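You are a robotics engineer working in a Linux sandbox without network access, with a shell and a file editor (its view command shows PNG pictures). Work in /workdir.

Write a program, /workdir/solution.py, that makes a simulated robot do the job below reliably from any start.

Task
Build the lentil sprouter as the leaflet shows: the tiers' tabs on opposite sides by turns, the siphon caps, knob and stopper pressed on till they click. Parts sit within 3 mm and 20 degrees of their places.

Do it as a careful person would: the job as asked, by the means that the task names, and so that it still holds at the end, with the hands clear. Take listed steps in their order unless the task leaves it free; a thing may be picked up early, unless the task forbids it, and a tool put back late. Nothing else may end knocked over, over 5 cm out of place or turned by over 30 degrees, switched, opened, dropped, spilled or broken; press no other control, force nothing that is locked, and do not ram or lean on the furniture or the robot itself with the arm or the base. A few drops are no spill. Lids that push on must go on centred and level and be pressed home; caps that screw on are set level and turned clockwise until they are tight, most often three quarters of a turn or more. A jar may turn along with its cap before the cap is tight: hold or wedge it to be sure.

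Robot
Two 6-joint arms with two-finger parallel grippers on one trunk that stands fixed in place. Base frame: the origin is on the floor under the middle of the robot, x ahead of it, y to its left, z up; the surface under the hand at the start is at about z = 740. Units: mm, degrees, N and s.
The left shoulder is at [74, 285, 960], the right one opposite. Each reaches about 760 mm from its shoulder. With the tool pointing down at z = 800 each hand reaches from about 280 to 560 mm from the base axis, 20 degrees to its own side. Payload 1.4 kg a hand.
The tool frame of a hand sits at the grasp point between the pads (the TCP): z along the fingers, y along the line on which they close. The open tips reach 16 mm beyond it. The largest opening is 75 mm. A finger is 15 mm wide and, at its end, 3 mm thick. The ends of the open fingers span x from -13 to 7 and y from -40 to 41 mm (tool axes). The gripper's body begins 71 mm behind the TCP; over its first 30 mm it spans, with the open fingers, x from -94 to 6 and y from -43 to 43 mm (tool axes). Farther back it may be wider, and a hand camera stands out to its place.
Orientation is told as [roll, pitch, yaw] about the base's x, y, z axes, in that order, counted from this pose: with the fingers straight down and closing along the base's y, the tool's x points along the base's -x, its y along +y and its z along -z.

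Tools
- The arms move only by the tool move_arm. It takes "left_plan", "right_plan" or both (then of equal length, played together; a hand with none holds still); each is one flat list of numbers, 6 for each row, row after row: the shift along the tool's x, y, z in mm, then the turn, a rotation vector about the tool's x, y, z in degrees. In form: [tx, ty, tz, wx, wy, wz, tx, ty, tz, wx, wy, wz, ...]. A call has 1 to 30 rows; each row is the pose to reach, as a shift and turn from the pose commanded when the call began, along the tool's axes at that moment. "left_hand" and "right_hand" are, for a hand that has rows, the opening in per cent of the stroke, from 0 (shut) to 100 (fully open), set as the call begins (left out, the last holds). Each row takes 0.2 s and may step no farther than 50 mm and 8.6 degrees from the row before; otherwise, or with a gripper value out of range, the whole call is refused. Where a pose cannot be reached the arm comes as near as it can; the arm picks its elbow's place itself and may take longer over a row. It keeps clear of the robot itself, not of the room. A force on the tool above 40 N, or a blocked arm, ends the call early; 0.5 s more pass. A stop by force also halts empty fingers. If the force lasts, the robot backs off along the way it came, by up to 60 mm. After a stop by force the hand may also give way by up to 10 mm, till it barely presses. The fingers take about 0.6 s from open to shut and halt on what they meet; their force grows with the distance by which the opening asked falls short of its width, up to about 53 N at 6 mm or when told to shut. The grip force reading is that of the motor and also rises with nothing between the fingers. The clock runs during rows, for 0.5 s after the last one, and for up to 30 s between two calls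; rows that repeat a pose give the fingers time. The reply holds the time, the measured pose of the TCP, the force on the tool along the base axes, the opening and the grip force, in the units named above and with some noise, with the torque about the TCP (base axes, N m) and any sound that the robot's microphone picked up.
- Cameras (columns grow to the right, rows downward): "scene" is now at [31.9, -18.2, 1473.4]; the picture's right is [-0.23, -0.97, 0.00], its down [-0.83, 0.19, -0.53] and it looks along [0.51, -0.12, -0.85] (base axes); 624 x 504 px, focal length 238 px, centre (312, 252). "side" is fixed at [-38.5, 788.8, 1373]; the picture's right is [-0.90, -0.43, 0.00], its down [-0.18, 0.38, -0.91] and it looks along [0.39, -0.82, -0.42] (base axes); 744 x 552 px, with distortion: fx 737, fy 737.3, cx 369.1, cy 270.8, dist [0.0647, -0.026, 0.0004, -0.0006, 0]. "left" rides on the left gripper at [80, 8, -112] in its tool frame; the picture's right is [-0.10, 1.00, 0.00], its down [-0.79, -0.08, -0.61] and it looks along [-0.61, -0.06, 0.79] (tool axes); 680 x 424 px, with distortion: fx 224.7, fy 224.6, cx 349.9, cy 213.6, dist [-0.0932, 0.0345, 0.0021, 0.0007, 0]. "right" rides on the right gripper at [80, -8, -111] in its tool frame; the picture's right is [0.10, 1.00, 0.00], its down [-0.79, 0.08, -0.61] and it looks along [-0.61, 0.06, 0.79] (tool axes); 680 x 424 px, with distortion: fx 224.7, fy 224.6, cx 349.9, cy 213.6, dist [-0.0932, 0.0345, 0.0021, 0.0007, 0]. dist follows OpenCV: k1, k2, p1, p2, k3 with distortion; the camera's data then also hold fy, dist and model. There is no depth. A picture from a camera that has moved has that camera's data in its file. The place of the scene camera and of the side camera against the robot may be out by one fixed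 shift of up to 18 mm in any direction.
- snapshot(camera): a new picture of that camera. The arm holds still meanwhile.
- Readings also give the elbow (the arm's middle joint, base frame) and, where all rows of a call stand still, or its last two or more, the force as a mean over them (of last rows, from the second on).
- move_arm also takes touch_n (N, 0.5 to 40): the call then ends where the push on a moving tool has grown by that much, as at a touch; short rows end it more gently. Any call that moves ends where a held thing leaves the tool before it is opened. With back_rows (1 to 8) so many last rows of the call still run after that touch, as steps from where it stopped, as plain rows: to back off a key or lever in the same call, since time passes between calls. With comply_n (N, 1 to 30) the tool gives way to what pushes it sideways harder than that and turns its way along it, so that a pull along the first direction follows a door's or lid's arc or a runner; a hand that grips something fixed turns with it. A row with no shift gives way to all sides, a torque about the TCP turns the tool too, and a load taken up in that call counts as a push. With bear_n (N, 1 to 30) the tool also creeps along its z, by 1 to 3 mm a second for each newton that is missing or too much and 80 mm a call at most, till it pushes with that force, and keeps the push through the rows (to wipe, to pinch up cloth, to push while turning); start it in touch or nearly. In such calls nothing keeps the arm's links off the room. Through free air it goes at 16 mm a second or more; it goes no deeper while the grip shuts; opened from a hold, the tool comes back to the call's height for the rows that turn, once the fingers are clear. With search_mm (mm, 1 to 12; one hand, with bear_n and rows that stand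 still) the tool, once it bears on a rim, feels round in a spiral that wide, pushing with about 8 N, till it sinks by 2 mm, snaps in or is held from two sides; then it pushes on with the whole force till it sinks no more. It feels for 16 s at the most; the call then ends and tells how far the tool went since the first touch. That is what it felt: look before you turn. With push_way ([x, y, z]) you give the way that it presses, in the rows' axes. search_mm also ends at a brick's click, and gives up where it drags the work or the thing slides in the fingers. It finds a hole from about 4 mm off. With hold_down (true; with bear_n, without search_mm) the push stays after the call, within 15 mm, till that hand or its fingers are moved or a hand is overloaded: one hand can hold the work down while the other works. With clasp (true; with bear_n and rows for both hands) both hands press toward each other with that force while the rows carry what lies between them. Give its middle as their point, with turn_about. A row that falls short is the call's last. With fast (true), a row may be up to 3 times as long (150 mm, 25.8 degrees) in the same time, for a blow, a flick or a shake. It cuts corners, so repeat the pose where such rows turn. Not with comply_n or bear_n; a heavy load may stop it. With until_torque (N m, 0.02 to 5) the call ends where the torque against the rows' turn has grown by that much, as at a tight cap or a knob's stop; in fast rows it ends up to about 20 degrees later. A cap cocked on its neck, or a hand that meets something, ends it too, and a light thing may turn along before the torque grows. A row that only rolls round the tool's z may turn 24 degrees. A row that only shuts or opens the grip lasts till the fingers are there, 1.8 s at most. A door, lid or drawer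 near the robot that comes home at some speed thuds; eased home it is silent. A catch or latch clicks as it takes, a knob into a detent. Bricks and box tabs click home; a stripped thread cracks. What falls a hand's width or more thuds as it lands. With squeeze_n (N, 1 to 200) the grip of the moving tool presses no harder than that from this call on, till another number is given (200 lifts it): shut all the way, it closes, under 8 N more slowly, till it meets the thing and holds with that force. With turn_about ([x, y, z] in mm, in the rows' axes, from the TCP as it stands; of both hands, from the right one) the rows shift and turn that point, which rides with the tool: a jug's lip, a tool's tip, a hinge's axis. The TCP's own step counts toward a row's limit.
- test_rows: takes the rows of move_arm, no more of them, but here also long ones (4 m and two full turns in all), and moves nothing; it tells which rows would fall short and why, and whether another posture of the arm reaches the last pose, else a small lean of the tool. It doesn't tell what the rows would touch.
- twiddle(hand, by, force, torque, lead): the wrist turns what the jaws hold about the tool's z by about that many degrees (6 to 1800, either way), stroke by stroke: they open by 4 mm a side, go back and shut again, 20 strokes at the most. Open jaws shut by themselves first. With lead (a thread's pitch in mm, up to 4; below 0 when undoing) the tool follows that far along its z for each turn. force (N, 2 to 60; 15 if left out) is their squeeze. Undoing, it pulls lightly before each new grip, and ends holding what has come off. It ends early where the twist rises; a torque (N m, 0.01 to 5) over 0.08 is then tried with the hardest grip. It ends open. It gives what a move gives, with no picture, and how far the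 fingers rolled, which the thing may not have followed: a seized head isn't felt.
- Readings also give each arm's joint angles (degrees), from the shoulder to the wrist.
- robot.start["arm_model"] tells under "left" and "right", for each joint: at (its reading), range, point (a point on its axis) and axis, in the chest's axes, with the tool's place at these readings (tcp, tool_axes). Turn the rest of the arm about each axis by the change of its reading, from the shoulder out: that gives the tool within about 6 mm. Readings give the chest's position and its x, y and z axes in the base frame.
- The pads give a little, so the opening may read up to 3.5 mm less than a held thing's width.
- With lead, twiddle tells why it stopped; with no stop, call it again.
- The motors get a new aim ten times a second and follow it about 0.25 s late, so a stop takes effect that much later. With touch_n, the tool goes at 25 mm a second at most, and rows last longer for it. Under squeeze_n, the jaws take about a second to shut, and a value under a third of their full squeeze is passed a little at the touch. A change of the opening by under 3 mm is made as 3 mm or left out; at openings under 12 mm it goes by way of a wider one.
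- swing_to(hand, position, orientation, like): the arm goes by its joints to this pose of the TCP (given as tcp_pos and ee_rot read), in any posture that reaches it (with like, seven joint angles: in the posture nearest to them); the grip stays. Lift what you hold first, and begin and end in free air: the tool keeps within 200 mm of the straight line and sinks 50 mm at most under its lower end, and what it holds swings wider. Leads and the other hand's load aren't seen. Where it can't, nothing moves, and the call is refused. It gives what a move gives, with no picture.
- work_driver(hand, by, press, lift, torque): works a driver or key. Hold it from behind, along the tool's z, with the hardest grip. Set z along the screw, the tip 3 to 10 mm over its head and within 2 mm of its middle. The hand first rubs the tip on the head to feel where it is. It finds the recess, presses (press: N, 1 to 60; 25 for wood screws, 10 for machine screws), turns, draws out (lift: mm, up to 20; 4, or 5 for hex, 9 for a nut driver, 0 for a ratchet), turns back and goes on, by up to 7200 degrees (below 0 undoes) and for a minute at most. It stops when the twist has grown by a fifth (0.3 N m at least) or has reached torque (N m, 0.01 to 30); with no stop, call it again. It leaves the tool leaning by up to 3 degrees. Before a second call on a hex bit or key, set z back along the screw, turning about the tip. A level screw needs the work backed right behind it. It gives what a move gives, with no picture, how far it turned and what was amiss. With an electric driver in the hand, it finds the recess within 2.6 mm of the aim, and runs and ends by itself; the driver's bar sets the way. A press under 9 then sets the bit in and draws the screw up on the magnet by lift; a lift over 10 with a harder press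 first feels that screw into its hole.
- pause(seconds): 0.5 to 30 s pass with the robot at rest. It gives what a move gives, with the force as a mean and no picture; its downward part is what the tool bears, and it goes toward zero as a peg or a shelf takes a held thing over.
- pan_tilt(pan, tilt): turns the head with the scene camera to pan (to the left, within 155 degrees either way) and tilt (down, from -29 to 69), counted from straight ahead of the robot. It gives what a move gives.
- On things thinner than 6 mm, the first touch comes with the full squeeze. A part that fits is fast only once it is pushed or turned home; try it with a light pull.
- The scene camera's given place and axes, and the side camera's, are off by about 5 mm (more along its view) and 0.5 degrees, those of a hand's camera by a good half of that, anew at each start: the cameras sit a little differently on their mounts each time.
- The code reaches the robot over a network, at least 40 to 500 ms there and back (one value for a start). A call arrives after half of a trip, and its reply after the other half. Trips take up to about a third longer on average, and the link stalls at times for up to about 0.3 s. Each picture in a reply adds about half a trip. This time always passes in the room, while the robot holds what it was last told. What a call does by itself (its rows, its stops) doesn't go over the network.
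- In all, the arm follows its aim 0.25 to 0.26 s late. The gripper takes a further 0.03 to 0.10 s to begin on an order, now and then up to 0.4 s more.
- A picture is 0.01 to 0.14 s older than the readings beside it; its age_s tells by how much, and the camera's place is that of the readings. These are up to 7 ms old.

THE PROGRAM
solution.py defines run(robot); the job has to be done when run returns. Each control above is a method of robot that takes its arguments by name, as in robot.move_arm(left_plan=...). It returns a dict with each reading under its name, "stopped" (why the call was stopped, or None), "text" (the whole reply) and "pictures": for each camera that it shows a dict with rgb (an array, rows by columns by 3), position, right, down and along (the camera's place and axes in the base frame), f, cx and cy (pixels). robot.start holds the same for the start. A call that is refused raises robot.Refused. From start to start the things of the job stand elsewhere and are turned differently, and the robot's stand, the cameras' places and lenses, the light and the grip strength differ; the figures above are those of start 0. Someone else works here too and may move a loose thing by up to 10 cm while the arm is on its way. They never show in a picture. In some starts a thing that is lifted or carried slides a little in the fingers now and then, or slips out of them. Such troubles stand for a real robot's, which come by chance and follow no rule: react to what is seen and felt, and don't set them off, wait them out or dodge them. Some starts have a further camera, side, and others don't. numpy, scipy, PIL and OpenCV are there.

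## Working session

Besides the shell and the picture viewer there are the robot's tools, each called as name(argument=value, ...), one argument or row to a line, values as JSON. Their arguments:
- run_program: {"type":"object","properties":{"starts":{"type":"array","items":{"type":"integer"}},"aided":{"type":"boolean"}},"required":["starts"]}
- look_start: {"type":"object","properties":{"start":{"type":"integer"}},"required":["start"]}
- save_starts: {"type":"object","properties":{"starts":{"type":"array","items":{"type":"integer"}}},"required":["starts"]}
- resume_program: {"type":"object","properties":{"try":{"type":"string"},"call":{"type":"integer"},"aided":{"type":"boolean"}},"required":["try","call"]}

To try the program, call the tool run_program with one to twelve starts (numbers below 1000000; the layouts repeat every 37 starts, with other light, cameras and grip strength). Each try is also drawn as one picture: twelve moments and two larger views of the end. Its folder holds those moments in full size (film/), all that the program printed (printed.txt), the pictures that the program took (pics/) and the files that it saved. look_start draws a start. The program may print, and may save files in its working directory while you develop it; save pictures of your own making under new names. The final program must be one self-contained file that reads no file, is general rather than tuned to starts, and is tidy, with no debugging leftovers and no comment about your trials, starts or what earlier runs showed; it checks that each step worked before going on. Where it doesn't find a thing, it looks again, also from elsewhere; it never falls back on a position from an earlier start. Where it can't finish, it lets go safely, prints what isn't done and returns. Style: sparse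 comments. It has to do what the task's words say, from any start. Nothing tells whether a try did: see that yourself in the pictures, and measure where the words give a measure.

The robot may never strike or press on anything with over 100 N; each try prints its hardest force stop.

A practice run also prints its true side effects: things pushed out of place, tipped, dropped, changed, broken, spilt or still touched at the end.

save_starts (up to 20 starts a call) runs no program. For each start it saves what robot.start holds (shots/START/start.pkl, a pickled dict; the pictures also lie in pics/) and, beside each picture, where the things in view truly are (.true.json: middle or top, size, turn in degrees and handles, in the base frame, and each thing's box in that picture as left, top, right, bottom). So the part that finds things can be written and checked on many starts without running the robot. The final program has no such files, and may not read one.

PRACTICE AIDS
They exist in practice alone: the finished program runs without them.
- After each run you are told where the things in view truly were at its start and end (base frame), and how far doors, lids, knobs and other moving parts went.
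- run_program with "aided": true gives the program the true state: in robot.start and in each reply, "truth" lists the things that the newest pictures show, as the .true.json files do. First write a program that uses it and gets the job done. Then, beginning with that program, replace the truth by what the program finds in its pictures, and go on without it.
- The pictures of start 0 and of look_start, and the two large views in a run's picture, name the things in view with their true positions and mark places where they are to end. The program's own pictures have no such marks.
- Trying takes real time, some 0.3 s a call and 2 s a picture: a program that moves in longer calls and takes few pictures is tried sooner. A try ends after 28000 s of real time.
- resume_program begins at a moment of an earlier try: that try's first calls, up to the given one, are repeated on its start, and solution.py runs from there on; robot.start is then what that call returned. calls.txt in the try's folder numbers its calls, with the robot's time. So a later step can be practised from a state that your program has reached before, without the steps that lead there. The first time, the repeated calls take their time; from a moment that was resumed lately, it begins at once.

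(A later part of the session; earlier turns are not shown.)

```bash
cd /workdir; cat src/e_room.py src/f_eyes.py
```

```text
# ---------------------------------------------------------------- the room

class Room:
    """The table, and how high things stand on it: space is free where a view shows the table through it."""

    CELL = 6.0
    CORNER = np.array([-60.0, -780.0, TABLE])
    SHAPE = (180, 260, 60)

    def __init__(self):
        self.cells = self.CORNER + self.CELL * np.stack(np.mgrid[:self.SHAPE[0], :self.SHAPE[1], :1], -1)[:, :, 0]
        self.heights = np.full(self.SHAPE[:2], np.inf)
        self.depth = self.front = self.ends = self.field = None

    def carve(self, view, reach):
        table = cv2.erode((likeness(view.smooth, 'table') > 0.4).astype(np.float32), np.ones((2, 2))) * (1 - view.hidden)
        near = norm(self.cells - origin(view.pose)) < reach
        for height in (220, 170, 130, 100, 80, 60, 48, 36, 24, 12, 0):
            open_ = near & (self.heights > height)
            if TABLE + height < view.pose[2, 3] - 50:
                free = view.sample(table, view.pixels(self.cells[open_] + [0, 0, height])) > 0.6
                self.heights[open_] = np.where(free, height, self.heights[open_])

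    def find_table(self):
        labels, count = ndimage.label(ndimage.binary_opening(self.heights == 0, iterations=2))
        bare = self.cells[(labels > 0) & (np.bincount(labels.ravel())[labels] > 250)]
        if len(bare) < 500:
            raise Failed('the table is not in sight')
        depths = bare @ heading(np.arange(-70, 70.1, 0.5)).T
        fronts = np.percentile(depths, 0.2, axis=0)
        best = np.argmax((depths < fronts + 20).sum(0))
        self.depth, self.front = -70 + 0.5 * best, fronts[best]
        self.ends = np.percentile(bare @ heading(self.depth + 90), [0.1, 99.9])
        self.bare = bare
        log('table', self.depth, self.front, self.ends)  # dev

    def on_table(self, points, margin):
        along = points @ heading(self.depth + 90)
        return (points @ heading(self.depth) > self.front + margin) & (along > self.ends[0] + margin)

    def assume(self, height, back):
        """Before the table has been looked over: things of this height, up to the depth back."""
        depth = self.cells @ heading(self.depth)
        self.build(np.where(depth < back, height, np.inf))

    def update(self, parts):
        for part in parts:
            if part.mark:
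                near = norm((self.cells - part.middle)[..., :2]) < part.kind.radius + (28 if part.kind.big else 16)
                self.heights[near & self.on_table(self.cells, 0)] = 0
        self.build(self.heights)

    def build(self, heights):
        along = self.cells @ heading(self.depth + 90)
        heights = np.where(self.cells @ heading(self.depth) < self.front + 15, 0, heights)
        heights = np.where(along < self.ends[0] + 20, 0, heights)
        heights = ndimage.grey_opening(np.minimum(heights, 1000), (2, 2))
        solid = heights[..., None] > self.CELL * np.arange(self.SHAPE[2])
        self.field = (ndimage.distance_transform_edt(~solid) * self.CELL - self.CELL).astype(np.float32)

    def distance(self, points):
        """From points to the wall at the table's right end and to all that is not a part."""
        index = np.moveaxis((points - self.CORNER) / self.CELL, -1, 0)
        clutter = ndimage.map_coordinates(self.field, index, order=1, mode='nearest')
        return np.minimum(clutter, points @ heading(self.depth + 90) - self.ends[0])


# ---------------------------------------------------------------- moving about and looking

# Where to look first: share of the way from right to left, depth on the table, swing and lean of the hand.
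SURVEY = [(0.15, 150, 15, -10), (0.3, 260, 50, 20), (0.5, 140, -30, -10), (0.85, 160, -45, 0), (0.7, 280, 10, 25),
          (0.55, 130, 55, -10)]


class Workcell:
    def __init__(self, robot):
        self.robot = robot
        self.arms = [Arm(robot, 'right'), Arm(robot, 'left')]
        self.calibration = Calibration(self.arms)
        self.room = Room()
        self.bowl, self.lid = Part('bowl', BOWL, 'white'), Part('lid', LID, 'white')
        self.tiers = [Part(colour + ' tier', TIER, colour) for colour in ('green', 'yellow', 'orange')]
        self.caps = [Part('siphon cap', CAP, 'red') for _ in range(3)]
        self.knob, self.stopper = Part('knob', KNOB, 'wood'), Part('stopper', STOPPER, 'blue')
        self.parts = [self.bowl, *self.tiers, self.lid, *self.caps, self.knob, self.stopper]
        self.stack = [self.bowl]

    def standing(self):
        return [part for part in self.parts if part.mark]

    def clearance(self, arm, poses, gap, ignore=(), load=None):
        """The least room round the hand and its load at each pose; the table counts as farther than it is."""
        points, radii = arm.balls(poses, gap)
        if load is not None:
            points = np.concatenate([points, carry(poses, load)], -2)
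            radii = np.append(radii, np.zeros(len(load)))
        room = np.minimum(self.room.distance(points), points[..., 2] - TABLE + np.where(radii < 2, 8, 3))
        for part in self.standing():
            near = norm(points - part.middle) < part.kind.radius + 110
            if part not in ignore and near.any():
                room[near] = np.minimum(room[near], part.distance(points[near]))
        for other in self.arms:
            if other is not arm:
                centres, sizes = other.balls(other.pose, other.gap)
                for centre, size in zip(centres[-30::2], sizes[-30::2]):
                    room = np.minimum(room, norm(points - centre) - size - 40)
        return (room - radii).min(-1)

    def travel(self, arm, goal, gap=None):
        """Takes the hand to goal by the roomiest of several ways, and settles nothing."""
        arm.wobble = np.eye(4)
        load = carry(arm.grip, arm.held.kind.body[::4]) if arm.held else None
        for _ in range(3):
            start, end = arm.q, arm.joints(goal)
            if not np.isfinite(end).all():
                raise Failed('a pose is out of reach')
            best = (np.inf, 0, None)
            for route in self.routes(arm, start, end):
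                path = np.vstack([np.linspace(a, b, 16, endpoint=False) for a, b in zip(route, route[1:])] + [end])
                poses = arm.pose_at(path)
                room = self.clearance(arm, poses, max(arm.gap, gap or 0), load=load)
                length = np.append(0, np.cumsum(norm(np.diff(origin(poses), axis=0)) + np.abs(np.diff(path, axis=0)).max(1)))
                wanted = np.minimum(np.minimum(room[0] + length / 3, room[-1] + (length[-1] - length) / 3), 25)
                lack = max((wanted - room).max(), 0)
                cost = length[-1] + 40 * lack + 1000 * (room.min() < min(room[0], room[-1], 4) - 1)
                if cost < best[0]:
                    best = (cost, room.min() - min(room[0], room[-1], 4), path)
                if lack < 3:
                    break
            log('travel', arm.name, origin(goal), end, 'cost %.0f room %.0f' % best[:2], len(best[2]))  # dev
            if best[1] < -4:
                raise Failed('there is no free way for the hand')
            if arm.follow(best[2], gap):
                return
            arm.go(shift(z=20) @ arm.pose) if arm.room(shift(z=20) @ arm.pose) > 0 else None
        raise Failed('the arm is held up on its way')

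    @staticmethod
    def routes(arm, start, end):
        def raised(q, by, back):
            pose = arm.pose_at(q)
            for more in (0, 25, 50, 80):
                moved = shift(*(-(back + more) * heading(q[0]) + [0, 0, by])) @ pose
                if arm.room(moved) > 0:
                    return arm.joints(moved)
            return q + [0, -by / 6, 0, 0, 0, 0]

        yield [start, end]
        for by, back in ((30, 0), (70, 0), (120, 0), (70, 70), (190, 0), (150, 90)):
            yield [start, raised((start + end) / 2, by, back), end]
            yield [start, raised(start, by, back), end]
            yield [start, raised(end, by, back), end]
            yield [start, raised(start, by, back), raised(end, by, back), end]
        for reach in (230, 320):
            high = [arm.joints(tool_pose(origin(arm.base) + reach * heading(q[0]) + [0, 0, 70], q[0] - q[5], 10))
                    for q in (start, end)]
            yield [start, raised(start, 40, 0), *high, raised(end, 40, 0), end]

    def park(self, arm):
        yaws = arm.side * np.arange(0, 61, 10.0)
        poses = tool_pose(origin(arm.base) + 170 * heading(yaws) + [0, 0, 60], yaws, 0)
        room = np.minimum(self.clearance(arm, poses, STROKE), 70) + np.abs(yaws) / 20
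        self.travel(arm, poses[np.argmax(room)], None if arm.held else STROKE)

    def cover(self, view, part=None):
        """Marks what the hand, its load and the parts in front of part hide in a view."""
        view.hidden[:] = 0
        arm = getattr(view, 'arm', None)
        if arm:
            tool = view.pose @ inverse(from_twist(arm.errors[12:]) @ arm.mount)
            pieces = [finger_piece(k, side, view.gap) for k in range(4) for side in (-1, 1)]
            pieces += [np.column_stack(grid((-94, 7), (-45, 45), (-66, -100))),
                       np.column_stack(grid((-70, -14), (-30, 30), (-90, -150)))]
            if arm.held and arm.held is not part:
                pieces.append(carry(arm.grip, arm.held.kind.body))
            for piece in pieces:
                view.hide(carry(tool, piece), 4 if arm.calibrated else 10)
        if part is None or not part.mark:
            return
        eye = origin(view.pose)
        for other in self.standing():
            beneath = other in self.stack and part.built
            if other is not part and not beneath and norm(other.middle - eye) < norm(part.middle - eye):
                view.hide(other.body(), 3)
            if other.kind is TIER and other.turn_known and (other is part or not beneath):
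                view.hide(carry(other.pose, TAB), 2)

    def sight(self, view, part):
        """Measures a part in a view and notices if it has been moved; gives a sighting or None."""
        distance = norm(part.middle - origin(view.pose))
        if distance > (620 if part.kind.big else 400) or norm(view.flat(part.middle)) > 1.6:
            return None
        self.cover(view, part)
        shown = view.shows(view.pixels(view.outline(part.body(), 40)[0])).mean()
        if shown < 0.4:
            return None
        rough = not view.arm.calibrated
        fit = None if rough else Fit(view, [part.body()], part.colour, [5, 5, 3], count=160 if part.kind.big else 48)
        start = np.zeros(3)
        if (rough or fit.quality < 0.55) and not part.built:
            others = [other.middle for other in self.standing() if other.colour == part.colour and other is not part]
            foot = np.append(part.middle[:2], TABLE)
            places = [place for score, place in best_places([view], part, foot, 70 if rough else 130, 4)
                      if score > 0.55 and all(norm((place - other)[:2]) > part.kind.radius + 4 for other in others)]
            if places:
                start = places[0] - foot
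                fit = Fit(view, [part.body() + start], part.colour, [12, 12, 12 if rough else 2], (10, 7, 4, 2.5, 2.5))
        if fit is None:
            return None
        log('    sight %-12s d %.0f shown %.2f q %.2f' % (part.name, distance, fit.shown, fit.quality), start + fit.shift)  # dev
        if fit.quality < 0.55 or fit.shown < 0.35:
            if shown > 0.8 and not rough and self.bare_at(view, part.middle, 0.5 * part.kind.radius) > 0.8:
                log('    LOST', part.name)  # dev
                part.mark = None
            return None
        point = part.mark.point + start + fit.free_shift
        miss = point - part.mark.point
        if not rough and miss @ np.linalg.solve(fit.covariance + (2 + distance / 100) ** 2 * np.eye(3), miss) > 9:
            log('    MOVED', part.name, miss)  # dev
            part.put(shift(*(start + fit.shift) * [1, 1, 0]) @ part.pose)
            part.turn_known = False
        part.seen = view
        return part.mark, point, fit.covariance

    @staticmethod
    def bare_at(view, centre, radius):
        pixels = view.pixels(centre + np.vstack([circle(radius * share, 0, 16) for share in (0.3, 0.65, 1)]))
        return (view.match('table', pixels) > 0.4).mean()

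    def look(self, arm):
        view = arm.snapshot()
        view.pose = arm.camera(view.q, arm.errors)
        arm.wobble = np.eye(4)
        self.measure(view)
        return view

    def measure(self, view):
        arm = view.arm
        parts = [part for part in self.standing() if part not in self.stack[:-1] and (part.kind.big or arm.calibrated)
                 and not (part.built and part.kind is CAP)]
        seen = [sighting for sighting in (self.sight(view, part) for part in parts) if sighting]
        if seen:
            self.calibration.add(view, seen)
            self.calibration.solve()
            wobble = from_twist(view.sighting['wobble'])
            view.pose = arm.camera(view.q, arm.errors) @ wobble
            mount = from_twist(arm.errors[12:]) @ arm.mount
            arm.wobble = mount @ wobble @ inverse(mount)
            log('  look', arm.name, len(seen), 'wobble', view.sighting['wobble'], 'miss', view.sighting['miss'])  # dev
        self.cover(view)

    def scene(self):
        picture = self.robot.snapshot(camera='scene')['pictures']['scene']
        return View(picture, table_tint(picture['rgb']))

    def get_bearings(self):
        """Finds the table and the big parts from the head, with the arms out of the way."""
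        picture = self.robot.start['pictures']['scene']
        self.room.carve(View(picture, table_tint(picture['rgb'])), 1300)
        self.room.find_table()
        self.room.assume(100, self.room.front + 350)
        for arm in self.arms:
            self.park(arm)
        pan, tilt = self.robot.start['head pan, tilt']
        for aside in (0, 20, -20):
            if aside:
                self.robot.pan_tilt(pan=pan + aside, tilt=tilt)
            view = self.scene()
            self.room.carve(view, 1300)
            self.room.find_table()
            self.find([view], self.parts[:5])
            if all(part.mark for part in self.parts[:5]):
                break
        if not self.bowl.mark:
            raise Failed('the bowl is not in sight')
        self.room.assume(70, self.bowl.middle @ heading(self.room.depth) + 120)

    def find(self, views, parts):
        """Looks all over the table for those of the parts whose place is not known."""
        room = self.room
        centre = heading(room.depth) * (room.front + 200) + heading(room.depth + 90) * (room.ends[0] + 330) + [0, 0, TABLE]
        for part in parts:
            if part.mark:
                continue
            best = (0.5, None)
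            for score, foot in best_places(views, part, centre, 480, 6):
                taken = any(norm((foot - other.middle)[:2]) < other.kind.radius + part.kind.radius - 4
                            for other in self.standing())
                if taken or score < 0.5 or not room.on_table(foot, -15):
                    continue
                if not part.kind.big:
                    misfit, pose = self.posture(views, part, foot)
                    score = score - misfit / 2
                else:
                    pose = shift(*foot)
                log('  find', part.name, '%.2f' % score, foot)  # dev
                if score > best[0]:
                    best = (score, pose)
            if best[1] is not None:
                part.put(best[1], (30, 30, 0.2))
                part.turn_known = False

    def posture(self, views, part, foot):
        """Whether a small part stands or lies at foot, and which way: the misfit (0 to 1) and the pose."""
        kind = part.kind
        views = [view for view in views if view.shows(view.pixels(foot + circle(20, 10, 8))).all()
                 and norm(view.flat(foot)) < 1.3]
        views = sorted(views, key=lambda view: norm(foot - origin(view.pose)))[:3]
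        if not views:
            return 0.5, shift(*foot)

        def lying(yaw):
            return shift(*foot) @ shift(z=kind.radius) @ turn(Z, yaw) @ turn(Y, 90) @ shift(z=-kind.height / 2)

        def trial(pose):
            fits = [Fit(view, [carry(pose, kind.body)], part.colour, [6, 6, 0.5], (6, 3, 2.5), 40) for view in views]
            return np.mean([fit.misfit for fit in fits]), shift(*np.median([fit.shift for fit in fits], 0) * [1, 1, 0]) @ pose

        standing = trial(shift(*foot))
        if standing[0] < 0.1 and len(views) > 1:
            return standing
        yaw = min(np.arange(0, 180, 15.0), key=lambda yaw: trial(lying(yaw))[0])
        fallen = min((trial(lying(yaw + more)) for more in (-8, -4, 0, 4, 8)), key=lambda result: result[0])
        log('  posture', part.name, foot, 'standing %.2f lying %.2f' % (standing[0], fallen[0]), bearing(fallen[1][:3, 2]))  # dev
        return standing if standing[0] < fallen[0] + (0 if kind is CAP else 0.15) else fallen

    def find_turn(self, view, part):
        """A tier's or the lid's turn, from the dark hole of its pipe or neck."""
        x, z, radius = part.kind.hole
        self.cover(view, part)
        eye = origin(view.pose)  # dev
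        light = np.ptp(view.smooth, axis=-1) if part.kind is TIER else view.smooth.max(-1)

        def contrast(yaws):
            poses = shift(*part.mark.point) @ turn(Z, yaws)
            inner = view.pixels(carry(poses, circle(0.45 * radius, z, 6, x)))
            outer = view.pixels(carry(poses, circle(radius + 1.6, z, 12, x)))
            ring = np.percentile(view.sample(light, outer), 35, axis=1)
            return np.log((ring + 0.05) / (view.sample(light, inner).mean(1) + 0.05)) * view.shows(outer).all(1)

        yaws = np.arange(0, 360, 1.5)
        strength = contrast(yaws)
        yaw = yaws[np.argmax(strength)]
        rival = strength[np.abs(wrap(yaws - yaw)) > 20].max()
        spot = origin(shift(*part.mark.point) @ turn(Z, yaw) @ shift(x, 0, z))
        for _ in range(3):
            patch = spot + np.vstack([circle(share * (radius + 1.2), 0, int(30 * share)) for share in (0.2, 0.4, 0.6, 0.8, 1)])
            values = view.sample(light, view.pixels(patch))
            weight = np.maximum((values.min() + np.percentile(values[-30:], 35)) / 2 - values, 0) + 1e-9
            spot = weight @ patch / weight.sum()
        offset = spot - part.mark.point
        log('    turn', part.name, 'd %.0f strength %.2f rival %.2f yaw %.1f -> %.1f r %.1f' % (norm(spot - eye), strength.max(), rival, yaw, bearing(offset), norm(offset[:2])))  # dev
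        if strength.max() < max(0.15, 2 * rival) or abs(norm(offset[:2]) - x) > 3:
            return None
        part.attitude, part.turn_known = turn(Z, bearing(offset)), True
        return spot

    def viewpoints(self, arm, target, distances, aims=(14,)):
        """Tool poses whose camera sees target at an angle aim off the fingers' direction, and their traits."""
        towards = bearing(target - origin(arm.base))
        swing, lean, distance, aim = grid(np.arange(-90, 91, 15), np.arange(-20, 46, 10), distances, aims)
        ahead = distance[:, None] * turn(Y, -aim)[:, :3, 2] + origin(arm.mount) * [1, 0, 1]
        poses = tool_pose(target, towards + swing, lean) @ shift(*-ahead.T)
        keep = arm.room(poses) > 4
        poses = poses[keep]
        room = self.clearance(arm, poses, STROKE) if len(poses) else np.zeros(0)
        return poses, distance[keep], swing[keep], lean[keep], room

    def survey(self, arm):
        """Pictures from several sides, which calibrate the arm and show what stands where."""
        ahead, left = heading(self.room.depth), heading(self.room.depth + 90)
        places = np.array([part.middle for part in self.standing() if part.kind.big])
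        low, high = (places @ left).min(), (places @ left).max()
        views = []
        for share, depth, swing_wish, lean_wish in SURVEY:
            target = (low + share * (high - low)) * left + (self.room.front + depth) * ahead + [0, 0, TABLE]
            poses, distance, swing, lean, room = self.viewpoints(arm, target, (300, 350, 400, 460, 530), (14, 25, 38))
            merit = np.minimum(room, 40) * 4 - distance / 4 - np.abs(lean - lean_wish) * 1.5 - np.abs(swing - swing_wish)
            if len(poses) and room[np.argmax(merit)] > 25:
                self.travel(arm, poses[np.argmax(merit)], STROKE)
                views.append(self.look(arm))
        if not arm.calibrated:
            if not arm.measure_mount(views):
                raise Failed('the fingertips cannot be made out')
            self.calibration.solve(6)
            arm.calibrated = True
            for _ in range(2):
                self.review(views)
        return views

    def review(self, views):
        """Measures earlier views anew with what is known by now."""
        for view in views:
            stale = getattr(view, 'sighting', None)
            self.calibration.sightings = [other for other in self.calibration.sightings if other is not stale]
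            view.pose = view.arm.camera(view.q, view.arm.errors)
            self.measure(view)
```

```bash
cd /workdir; cat src/g_hands.py dev/hooks.py dev/lib.py dev/mk.py dev/x1.py dev/x2.py dev/x4.py
```

```text
# ---------------------------------------------------------------- handling

def lifted(pose, height):
    return shift(z=height) @ pose


def pinch(top, yaw, lean, depth):
    """The tool pose whose pads lie evenly about the point top and reach down by depth."""
    beyond = -depth / 2 * (np.tan(np.radians(42.3 - lean)) - np.tan(np.radians(lean)))
    pose = tool_pose(top + beyond[:, None] * heading(yaw), yaw, lean) @ shift(-1.2, 0, -TIP)
    return lifted(pose, top[..., 2] - depth - carry(pose, finger_piece(0, 1, 0))[..., 2].min(-1))


def wall_grips(arm, part, depth=20.0):
    """Tool poses with one finger on each side of a part's wall, and their lean."""
    towards = bearing(part.middle - origin(arm.base))
    swing, lean, side = grid(np.arange(-110, 111, 10), np.arange(-5, 51, 5), (-1, 1))
    rim = (side * (part.kind.wall + 1.7))[:, None] * heading(towards + swing + 90) + [0, 0, part.kind.height]
    return pinch(part.mark.point + rim, towards + swing, lean, depth), lean


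class Handler(Workcell):
    def inspect(self, arm, part):
        """A close look from above; for a tier or the lid, until its turn is known."""
        tried = []
        for _ in range(3):
            poses, distance, swing, lean, room = self.viewpoints(arm, part.middle, (200, 230, 260, 300, 350), (8, 16))
            if not len(poses):
                break
            merit = np.minimum(room, 25) * 6 - distance / 2 - np.maximum(lean, 10) - np.abs(swing) / 5
            for earlier in tried:
                merit = merit + np.minimum(np.abs(swing - earlier), 45) * 2
            tried.append(swing[np.argmax(merit)])
            self.travel(arm, poses[np.argmax(merit)])
            view = self.look(arm)
            if not part.mark:
                return None
            if part.seen is view and (not part.kind.hole or self.find_turn(view, part) is not None):
                return view
        return None

    def held_fit(self, arm, view, spread=(3, 3, 3)):
        part = arm.held
        self.cover(view, part)
        pose = arm.pose_at(view.q) @ arm.grip
        fit = Fit(view, [carry(pose, part.kind.body)], part.colour, spread, (8, 5, 3, 2.5, 2.5), 160 if part.kind.big else 60)
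        self.cover(view)
        log('  held', part.name, 'shown %.2f q %.2f' % (fit.shown, fit.quality), fit.shift, 'sd', np.sqrt(np.diag(fit.covariance)))  # dev
        return fit

    def seize(self, arm, part):
        arm.set_gap(0, 4)
        arm.held, arm.grip = part, inverse(arm.pose) @ part.pose
        part.mark = None

    def let_go(self, arm, gap):
        part, pose = arm.held, arm.pose @ arm.grip
        arm.set_gap(gap, 4)
        arm.held = None
        return part, pose


# dev hooks
import pickle, sys, time, traceback
np.set_printoptions(precision=2, suppress=True, linewidth=220)
_LOG = [None]; _T = [0.0, 0]
def log(*a):
    print('%3d %6.1f' % (_T[1], _T[0]), *a, file=_LOG[0], flush=True)
class Spy:
    def __init__(s, robot):
        s.r = robot; s.start = robot.start; s.Refused = robot.Refused; s.calls = []; s.truth = robot.start.get('truth')
        _LOG[0] = open('out.txt', 'w')
    def __getattr__(s, name):
        def call(**kw):
            r = getattr(s.r, name)(**kw); _T[1] += 1; _T[0] = r.get('time_s', _T[0])
            if r.get('truth') is not None: s.truth = r['truth']
            s.calls.append((name, kw, {k: (v if k != 'pictures' else {c: {a: b for a, b in p.items() if a != 'rgb'} for c, p in v.items()}) for k, v in r.items()}))
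            return r
        return call
    def save(s):
        pickle.dump(({k: v for k, v in s.start.items() if k != 'pictures'}, s.calls), open('calls.pkl', 'wb'))
def save_state(cell, tag):
    robot = cell.robot; cell.robot = None; seen = [p.seen for p in cell.parts]; field = cell.room.field; cell.room.field = None
    for a in cell.arms: a.robot = None
    for p in cell.parts: p.seen = None
    class P(pickle.Pickler):
        def persistent_id(s, o): return o.__name__ if isinstance(o, type) and o.__name__ in globals() and globals()[o.__name__] is o and o.__module__ == Part.__module__ else next((k for k in ('BOWL','TIER','LID','CAP','KNOB','STOPPER') if globals()[k] is o), None)
    with open('state_%03d_%s.pkl' % (_T[1], tag), 'wb') as f: P(f).dump(cell)
    cell.robot = robot; cell.room.field = field
    for a in cell.arms: a.robot = robot
    for p, s in zip(cell.parts, seen): p.seen = s
def load_state(path, robot=None):
    class U(pickle.Unpickler):
        def persistent_load(s, k): return globals()[k]
    cell = U(open(path, 'rb')).load(); cell.robot = robot; cell.room.build(cell.room.heights)
    _T[1] = int(path.split('state_')[1][:3])
    for a in cell.arms:
        a.robot = robot
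        if robot and a.name + '_tcp_pos' in robot.start: a.note(robot.start)
    return cell
def dev_run(robot, main):
    spy = Spy(robot); t = time.process_time()
    try: main(spy)
    except Exception: print(traceback.format_exc()[-900:]); log(traceback.format_exc())
    spy.save(); print('calls', _T[1], 'time', _T[0], 'cpu', round(time.process_time() - t))
def tr(cell, *names):
    for t in cell.robot.truth or []:
        if any(n in t['name'] for n in names): log('TRUTH', t['name'], t['centre'], 'yaw', t['yaw'], 'tilt', t['tilt'], t['foot_top_z'])
def side(cell, *names):
    cell.robot.snapshot(camera='side'); tr(cell, *names)
import glob,os,pickle,sys
for f in sorted(glob.glob('/workdir/src/[a-y]_*.py')): exec(compile(open(f).read(),f,'exec'))
np.set_printoptions(precision=2,suppress=True,linewidth=200)
import json
def load(f):
    p=json.load(open(f[:-4]+'.json')); p['rgb']=cv2.imread(f)[:,:,::-1].copy(); return p
def show(v,pts=(),box=None,sc=3,gain=150,rot=True,txt=''):
    im=np.clip(v.rgb[:,:,::-1]*gain,0,255).astype('uint8'); im=cv2.resize(im,None,fx=sc,fy=sc,interpolation=cv2.INTER_CUBIC)
    for k,c in enumerate(pts):
        c=np.asarray(c)
        if len(c)==0: continue
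        if c.shape[-1]==3: c=v.pixels(c)
        for p in (c+0.5)*sc: cv2.circle(im,(int(p[0]),int(p[1])),1,[(255,255,0),(255,0,255),(0,255,255),(255,255,255)][k%4],-1 if sc>2 else 1)
    if box is not None:
        u,w,h=box; im=cv2.getRectSubPix(im,(int(w*sc),int(h*sc)),(float(np.clip(u[0],0,680)*sc),float(np.clip(u[1],0,424)*sc)))
    im=im[::-1,::-1].copy() if rot else im
    cv2.putText(im,txt,(3,14),0,.5,(255,255,255)); return im
def tile(ims,cols,out='/workdir/dev/a.png'):
    ims=list(ims)
    while len(ims)%cols: ims.append(ims[0]*0)
    cv2.imwrite(out,np.vstack([np.hstack(ims[i:i+cols]) for i in range(0,len(ims),cols)]))
def log(*a): print(*a)
def true_feet(things):
    out={}
    for t in things:
        n=t['name']; c=np.array(t['centre'],float); c[2]=t['foot_top_z'][0]
        k=[k for k in ('green','yellow','orange spr','bowl','sprouter lid','siphon','knob','stopper') if k in n]
        if not k: continue
        k={'orange spr':'orange','sprouter lid':'lid','siphon':'cap'}.get(k[-1],k[-1])
        if 'tier' in n: c-=10*heading(t['yaw'])
        out.setdefault(k,[]).append((c,t['yaw'],t['tilt']))
    return out
_log=log
exec(open('/workdir/dev/hooks.py').read()); log=_log
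def quiet():
    global log; log=lambda *a:None
def vw(cell,f,gap=75):
    arm=[a for a in cell.arms if f.endswith(a.name+'.png')][0]
    v=View(load(f),arm.tint); v.arm,v.q,v.gap=arm,arm.read_joints(v.pose@inverse(arm.mount)),gap; v.pose=arm.camera(v.q,arm.errors); return v
# mk.py main.py [final] : builds ../solution.py
import glob,sys,re
src=''.join(open(f).read() for f in sorted(glob.glob('/workdir/src/[a-y]_*.py')))
src+=open('/workdir/dev/hooks.py').read()+open(sys.argv[1]).read()
open('/workdir/solution.py','w').write(src)
def main(robot):
    c = Workcell(robot)
    c.get_bearings()
    arm = min(c.arms, key=lambda a: norm(c.bowl.middle - origin(a.base)))
    views = c.survey(arm)
    c.find(views, c.parts)
    c.review(views)
    c.room.heights[:] = np.inf
    for v in views: c.room.carve(v, 800)
    c.room.find_table(); c.room.update(c.parts)
    for p in c.parts: log(p.name, p.mark and p.middle, p.mark and bearing(p.attitude[:3,2]), p.mark and p.upright)
    for p in c.parts[1:5]:
        for v in views: c.find_turn(v, p)
    log(arm.errors)
    save_state(c, 'survey')
def run(robot): dev_run(robot, main)
def move_wall(c, arm, part, goal):
    poses, lean = wall_grips(arm, part)
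    places = goal @ inverse(part.pose) @ poses
    room = arm.room(poses, lifted(poses, 35), places, lifted(places, 40))
    clear = np.minimum(c.clearance(arm, poses, 26), c.clearance(arm, places, 26, ignore=[part]))
    merit = np.minimum(room, 12) * 3 + np.minimum(clear, 8) * 5 - np.abs(lean - 15) / 2
    k = np.argmax(merit); log('grip', room[k], clear[k], lean[k], arm.joints(poses[k]), arm.joints(places[k]))
    rel = inverse(part.pose) @ poses[k]
    c.travel(arm, lifted(poses[k], 40), 26)
    c.look(arm)
    arm.go(lifted(part.pose @ rel, 22)); arm.go(part.pose @ rel, 8)
    c.seize(arm, part); side(c, part.name)
    arm.go(lifted(arm.pose, 50))
    v = c.look(arm); f = c.held_fit(arm, v); side(c, part.name)
    log('expect', origin(arm.pose @ arm.grip @ shift(z=part.kind.height/2)))
    return v, f
def main(robot):
    c = load_state('/workdir/runs/009_start3/state_015_survey.pkl', robot); c.__class__ = Handler
    arm = c.arms[0]
    c.inspect(arm, c.bowl)
    goal = shift(460, -200, TABLE)
    move_wall(c, arm, c.bowl, goal)
    goal = shift(445, -205, TABLE)
    c.travel(arm, lifted(goal @ inverse(arm.grip), 30))
    arm.go(lifted(goal @ inverse(arm.grip), 6))
    for i in range(7): arm.go(lifted(arm.pose, -1.5), rest=2)
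    side(c, 'bowl')
    part, pose = c.let_go(arm, 26); part.put(shift(pose[0,3], pose[1,3], TABLE))
    arm.go(lifted(arm.pose, 45)); c.look(arm); side(c, 'bowl')
    c.inspect(arm, c.bowl)
    g = c.tiers[0]
    c.inspect(arm, g)
    save_state(c, 'green')
    goal = c.bowl.pose @ shift(z=45.5) @ turn(Z, -89)
    v, f = move_wall(c, arm, g, goal)
    c.travel(arm, lifted(goal @ inverse(arm.grip), 30))
    v = c.look(arm); f = c.held_fit(arm, v); side(c, 'green', 'bowl')
    arm.grip = inverse(arm.pose) @ shift(*f.shift) @ arm.pose @ arm.grip
    goal = c.bowl.pose @ shift(z=45.5) @ turn(Z, -89)
    arm.settle(lifted(goal @ inverse(arm.grip), 9)); side(c, 'green', 'bowl')
    save_state(c, 'over')
    for i in range(9): arm.go(lifted(arm.pose, -1.5), rest=2)
    side(c, 'green', 'bowl')
    part, pose = c.let_go(arm, 26); part.put(goal); part.built = True; c.stack.append(part)
    arm.go(lifted(arm.pose, 45)); c.look(arm); side(c, 'green', 'bowl')
    c.inspect(arm, g)
    save_state(c, 'placed')
def run(robot): dev_run(robot, main)
def main(robot):
    c = load_state('/workdir/runs/010_start3/state_079_placed.pkl', robot); c.__class__ = Handler
    arm = c.arms[0]; g = c.tiers[0]
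    arm.expected[14] -= 0.6
    g.put(shift(*g.mark.point[:2], 784)); g.turn_known = False
    c.inspect(arm, g)
    cap = [p for p in c.caps if p.upright][0]
    c.inspect(arm, cap)
    swing, lean = grid(np.arange(-110, 111, 10), np.arange(-10, 46, 5))
    picks = pinch(origin(cap.pose @ shift(z=22)), bearing(cap.middle - origin(arm.base)) + swing, lean, 13)
    top = origin(g.pose @ shift(23.5, 0, 31.5))
    puts = pinch(top, bearing(top - origin(arm.base)) + swing, lean, 13)
    m1 = np.minimum(arm.room(picks, lifted(picks, 30)), 12) * 3 + np.minimum(c.clearance(arm, picks, 32, [cap]), 8) * 5 - np.abs(swing) / 20
    m2 = np.minimum(arm.room(puts, lifted(puts, 45)), 12) * 3 + np.minimum(c.clearance(arm, puts, 26), 8) * 5 - np.abs(swing) / 20
    M = m1[:, None] + m2[None] - 1000 * (lean[:, None] != lean[None]) - np.abs(lean - 10)[:, None] / 4
    i, j = np.unravel_index(np.argmax(M), M.shape); log('plan', swing[i], swing[j], lean[i], m1[i], m2[j])
    rel = inverse(cap.pose) @ picks[i]
    c.travel(arm, lifted(picks[i], 30), 32); c.look(arm)
    arm.settle(lifted(cap.pose @ rel, 14), 1.0); arm.go(cap.pose @ rel, 7)
    c.look(arm)
    c.seize(arm, cap); log('grip', to_twist(arm.grip))
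    arm.go(lifted(arm.pose, 40)); v = c.look(arm); c.held_fit(arm, v); c.held_fit(arm, v, (0.01, 3, 0.01)); side(c, 'siphon')
    log('expect', origin(arm.pose @ arm.grip @ shift(z=11)))
    arm.grip[1, 3] = 0
    c.travel(arm, lifted(puts[j], 42))
    v = c.look(arm); c.held_fit(arm, v); spot = c.find_turn(v, g); side(c, 'siphon', 'green')
    foot = origin(arm.pose @ arm.grip); log('foot', foot, 'spot', spot)
    goal = shift(*(spot - foot)) @ arm.pose
    arm.go(lifted(goal, 10)); arm.settle(lifted(goal, 3), 0.4); log('foot', origin(arm.pose @ arm.grip) - spot); side(c, 'siphon', 'green')
    c.spot = spot
    save_state(c, 'overpipe')
    for k in range(22):
        arm.play(arm.joints(np.array([lifted(arm.pose, -1.5)] * 2)))
        log('foot', origin(arm.pose @ arm.grip) - spot)
        if arm.force[2] > 30: break
    side(c, 'siphon', 'green')
    c.let_go(arm, 26); arm.go(lifted(arm.pose, 45)); c.look(arm); side(c, 'siphon', 'green')
def run(robot): dev_run(robot, main)
```

View /workdir/start0/pics/000_scene.png

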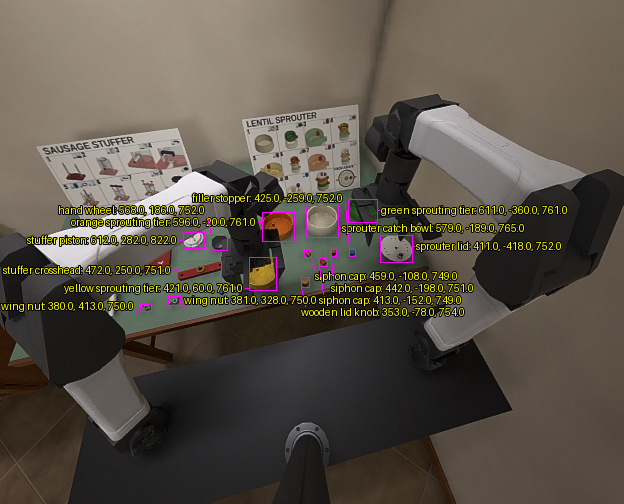

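```bash
cd /workdir; ls runs/012_start3 runs/012_start3/pics | head -50; grep -v -e sight -e 'miss' runs/012_start3/out.txt | cut -c1-230 | tail -50
```

```text
runs/012_start3:
calls.pkl
calls.txt
film
film.png
out.txt
pics
printed.txt
solution.py

runs/012_start3/pics:
098_right.json
098_right.png
100_right.json
100_right.png
103_right.json
103_right.png
105_right.json
105_right.png
110_right.json
110_right.png
113_right.json
113_right.png
114_side.json
114_side.png
118_right.json
118_right.png
119_side.json
119_side.png
 79    0.0 travel right [ 498.79 -191.46  891.95] [15.15 56.73 40.5  81.07 91.31  0.45] cost 75 room 35 17
 80  105.4   play right 11 {} -> [ 497.85 -192.11  891.31] err [ 1.03 -0.36  0.57  0.49 -0.   -0.61] F [2.9 0.8 0.1] gap 25.9 None None
 81  105.4     turn green tier d 193 strength 0.95 rival 0.06 yaw 268.5 -> -92.1 r 23.4
 81  105.4 travel right [ 491.93 -324.83  827.75] [-5.7  63.12 45.53 79.02 88.   22.09] cost 223 room 20 33
 82  108.5   play right 11 {} -> [ 491.64 -324.21  826.88] err [ 0.43  0.42  0.95 -0.05  0.15  0.  ] F [ 2.3 -0.3  0.3] gap 25.9 None None
 83  108.5 plan -110.0 60.0 -10.0 70.09480722739598 71.37685702080154
 83  108.5 travel right [ 435.47 -287.46  795.69] [ -7.8   31.27 111.73  33.64  81.88 100.4 ] cost 908 room -0 33
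 84  114.0   play right 22 {'right_hand': 42.666666666666664} -> [ 436.85 -287.99  797.53] err [ 0.22  1.53 -1.83 -0.32  0.02 -0.02] F [-0.2 -0.1  0.3] gap 31.9 None None
 86  115.1   play right 2 {} -> [ 434.13 -287.54  779.82] err [-0.51 -1.2  -0.26 -0.14  0.01  0.01] F [ 1.2 -0.2  0.8] gap 31.9 None None
 87  115.8   play right 1 {} -> [ 436.12 -287.21  779.1 ] err [ 0.36  0.55  0.64 -0.24  0.01  0.01] F [-1.3  0.9  0.6] gap 31.9 None None
 88  116.8   play right 2 {} -> [ 436.45 -286.72  766.62] err [ 1.15  0.72 -0.74  0.15  0.11  0.11] F [-0.5 -0.7  0.6] gap 31.9 None None
 90  118.5   play right 4 {'right_hand': 0.0} -> [ 436.42 -286.2   765.77] err [ 0.57 -0.55  0.68  0.12  0.   -0.1 ] F [-1.  -0.2  1.1] gap 16.9 None None
 90  118.5 grip [-11.45  -0.42  23.99 141.19 100.93  12.32]
 91  119.6   play right 3 {} -> [ 435.7  -285.52  804.45] err [ 0.23 -0.93  1.34 -0.    0.    0.  ] F [ 0.2 -0.3 -1. ] gap 16.9 None None
 92  119.6   held siphon cap shown 0.28 q 0.29 [-2.67  0.37 -0.5 ] sd [ 0.89  7.47 13.35]
 92  119.6   held siphon cap shown 0.28 q 0.47 [ 0.    1.02 -0.  ] sd [ 6.96 28.89 50.3 ]
 93  119.6 TRUTH siphon cap [368.0, -132.0, 749.0] yaw -97.0 tilt 89 [740.0, 758.0]
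 93  119.6 TRUTH siphon cap [341.0, -223.0, 749.0] yaw -52.0 tilt 89 [740.0, 758.0]
 93  119.6 TRUTH siphon cap [436.0, -290.0, 789.0] yaw -101.0 tilt 0 [778.0, 800.0]
 93  119.6 expect [ 432.67 -292.52  789.56]
 93  119.6 travel right [ 445.44 -233.26  860.99] [ 19.52  40.79  78.38  65.2   99.1  -51.57] cost 753 room -0 49
 94  125.5   play right 24 {} -> [ 339.81 -257.92  896.6 ] err [-1.49  0.12 -1.14 -0.46  0.07  0.31] F [-0.9  1.  -0.9] gap 16.9 None None
 95  130.9   play right 24 {} -> [ 444.56 -233.03  860.49] err [-0.03  0.92  0.49 -0.1   0.15 -0.16] F [-1.5 -1.1 -0.4] gap 16.9 None None
 96  130.9   held siphon cap shown 0.28 q 0.47 [-0.68 -1.08 -0.72] sd [ 5.65 23.02 39.94]
 96  130.9     turn green tier d 198 strength 0.00 rival -0.00 yaw 0.0 -> -7.2 r 24.4
 97  130.9 TRUTH green sprouting tier [448.0, -212.0, 805.0] yaw -91.0 tilt 0 [784.0, 826.0]
 97  130.9 TRUTH siphon cap [368.0, -132.0, 749.0] yaw -97.0 tilt 89 [740.0, 758.0]
 97  130.9 TRUTH siphon cap [341.0, -223.0, 749.0] yaw -52.0 tilt 89 [740.0, 758.0]
 97  130.9 TRUTH siphon cap [450.0, -225.0, 845.0] yaw 78.0 tilt 1 [834.0, 857.0]
 97  130.9 foot [ 448.23 -225.73  835.88] spot None
 97  130.9 Traceback (most recent call last):
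  File "solution.py", line 1138, in dev_run
    try: main(spy)
         ~~~~^^^^^
  File "solution.py", line 1173, in main
    goal = shift(*(spot - foot)) @ arm.pose
                   ~~~~~^~~~~~
TypeError: unsupported operand type(s) for -: 'NoneType' and 'float'
```

```bash
cd /workdir; ls runs/005_start3/pics | head -40; cat shots/3/pics/000_scene.true.json 2>/dev/null | head -c 3000; ls shots/3 shots/3/pics
```

```text
000_left.json
000_left.png
000_right.json
000_right.png
000_scene.json
000_scene.png
000_side.json
000_side.png
007_right.json
007_right.png
011_right.json
011_right.png
014_right.json
014_right.png
018_right.json
018_right.png
022_right.json
022_right.png
025_right.json
025_right.png
028_right.json
028_right.png
029_side.json
029_side.png
035_right.json
035_right.png
038_right.json
038_right.png
042_right.json
042_right.png
047_right.json
047_right.png
050_right.json
050_right.png
054_right.json
054_right.png
057_right.json
057_right.png
062_right.json
062_right.png
{"time_s": 0.0, "things": [{"name": "sprouter catch bowl", "centre": [508.0, -189.0, 765.0], "size": [120.0, 120.0, 50.0], "yaw": -89.0, "tilt": 0, "foot_top_z": [740.0, 790.0], "box": [298, 196, 341, 240]}, {"name": "green sprouting tier", "centre": [540.0, -360.0, 761.0], "size": [130.0, 110.0, 42.0], "yaw": -9.0, "tilt": 0, "foot_top_z": [740.0, 782.0], "box": [353, 179, 393, 217]}, {"name": "yellow sprouting tier", "centre": [367.0, 39.0, 761.0], "size": [130.0, 110.0, 42.0], "yaw": 49.0, "tilt": 0, "foot_top_z": [740.0, 782.0], "box": [224, 263, 275, 311]}, {"name": "orange sprouting tier", "centre": [533.0, -13.0, 761.0], "size": [130.0, 110.0, 42.0], "yaw": 29.0, "tilt": 0, "foot_top_z": [740.0, 782.0], "box": [246, 208, 278, 248]}, {"name": "sprouter lid", "centre": [366.0, -381.0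, 752.0], "size": [110.0, 110.0, 24.0], "yaw": -69.0, "tilt": 0, "foot_top_z": [740.0, 764.0], "box": [383, 228, 424, 264]}, {"name": "siphon cap", "centre": [368.0, -132.0, 749.0], "size": [18.0, 18.0, 22.0], "yaw": -97.0, "tilt": 89, "foot_top_z": [740.0, 758.0], "box": [310, 265, 319, 273]}, {"name": "siphon cap", "centre": [341.0, -223.0, 749.0], "size": [18.0, 18.0, 22.0], "yaw": -52.0, "tilt": 89, "foot_top_z": [740.0, 758.0], "box": [347, 263, 357, 273]}, {"name": "siphon cap", "centre": [436.0, -291.0, 751.0], "size": [18.0, 18.0, 22.0], "yaw": -102.0, "tilt": 0, "foot_top_z": [740.0, 762.0], "box": [359, 227, 366, 237]}, {"name": "wooden lid knob", "centre": [287.0, -79.0, 754.0], "size": [26.0, 26.0, 28.0], "yaw": 59.0, "tilt": 0, "foot_top_z": [740.0, 768.0], "box": [298, 295, 309, 309]}, {"name": "filler stopper", "centre": [285.0, -168.0, 752.0], "size": [21.0, 21.0, 23.0], "yaw": 62.0, "tilt": 0, "foot_top_z": [740.0, 763.0], "box": [334, 288, 343, 298]}, {"name": "vent cap", "centre": [307.0, 188.0, 748.0], "size": [13.0, 13.0, 16.0], "yaw": -89.0, "tilt": 0, "foot_top_z": [740.0, 756.0], "box": [188, 324, 195, 331]}, {"name": "stuffer crosshead", "centre": [402.0, 250.0, 751.0], "size": [152.0, 28.0, 22.0], "yaw": -85.0, "tilt": 0, "foot_top_z": [740.0, 762.0], "box": [128, 283, 194, 315]}, {"name": "hand wheel", "centre": [497.0, 186.0, 752.0], "size": [58.0, 58.0, 25.0], "yaw": -89.0, "tilt": 0, "foot_top_z": [740.0, 765.0], "box": [171, 246, 195, 267]}, {"name": "wing nut", "centre": [310.0, 328.0, 750.0], "size": [36.0, 17.0, 20.0], "yaw": -59.0, "tilt": 0, "foot_top_z": [740.0, 760.0], "box": [119, 337, 135, 350]}, {"name": "stuffer piston", "centre": [541.0, 282.0, 822.0], "size": [70.0, 70.0, 164.0], "yaw": -149.0, "tilt": 0, "foot_top_z": [740.0,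 904.0], "box": [132, 243, 161, 267]}, {"name": "wing nut", "centre": [309.0, 413.0, 750.0], "size": [36.0, 17.0, 20.0], "yaw": -119.0, "tilt": 0, "foot_top_z": [740.0, 760.0], "box": [79, 352, 95, 360]}]}shots/3:
pics
start.pkl

shots/3/pics:
000_left.json
000_left.png
000_left.true.json
000_right.json
000_right.png
000_right.true.json
000_scene.json
000_scene.png
000_scene.true.json
000_side.json
000_side.png
000_side.true.json
```

```bash
cd /workdir; python -c "
import cv2,numpy as np
ims=[cv2.imread(f'runs/012_start3/pics/{n}_right.png')[::-1,::-1] for n in ('105','110','113','118')]
cv2.imwrite('dev/a.png',np.vstack([np.hstack(ims[:2]),np.hstack(ims[2:])]))
"
```

```text
(no output)
```

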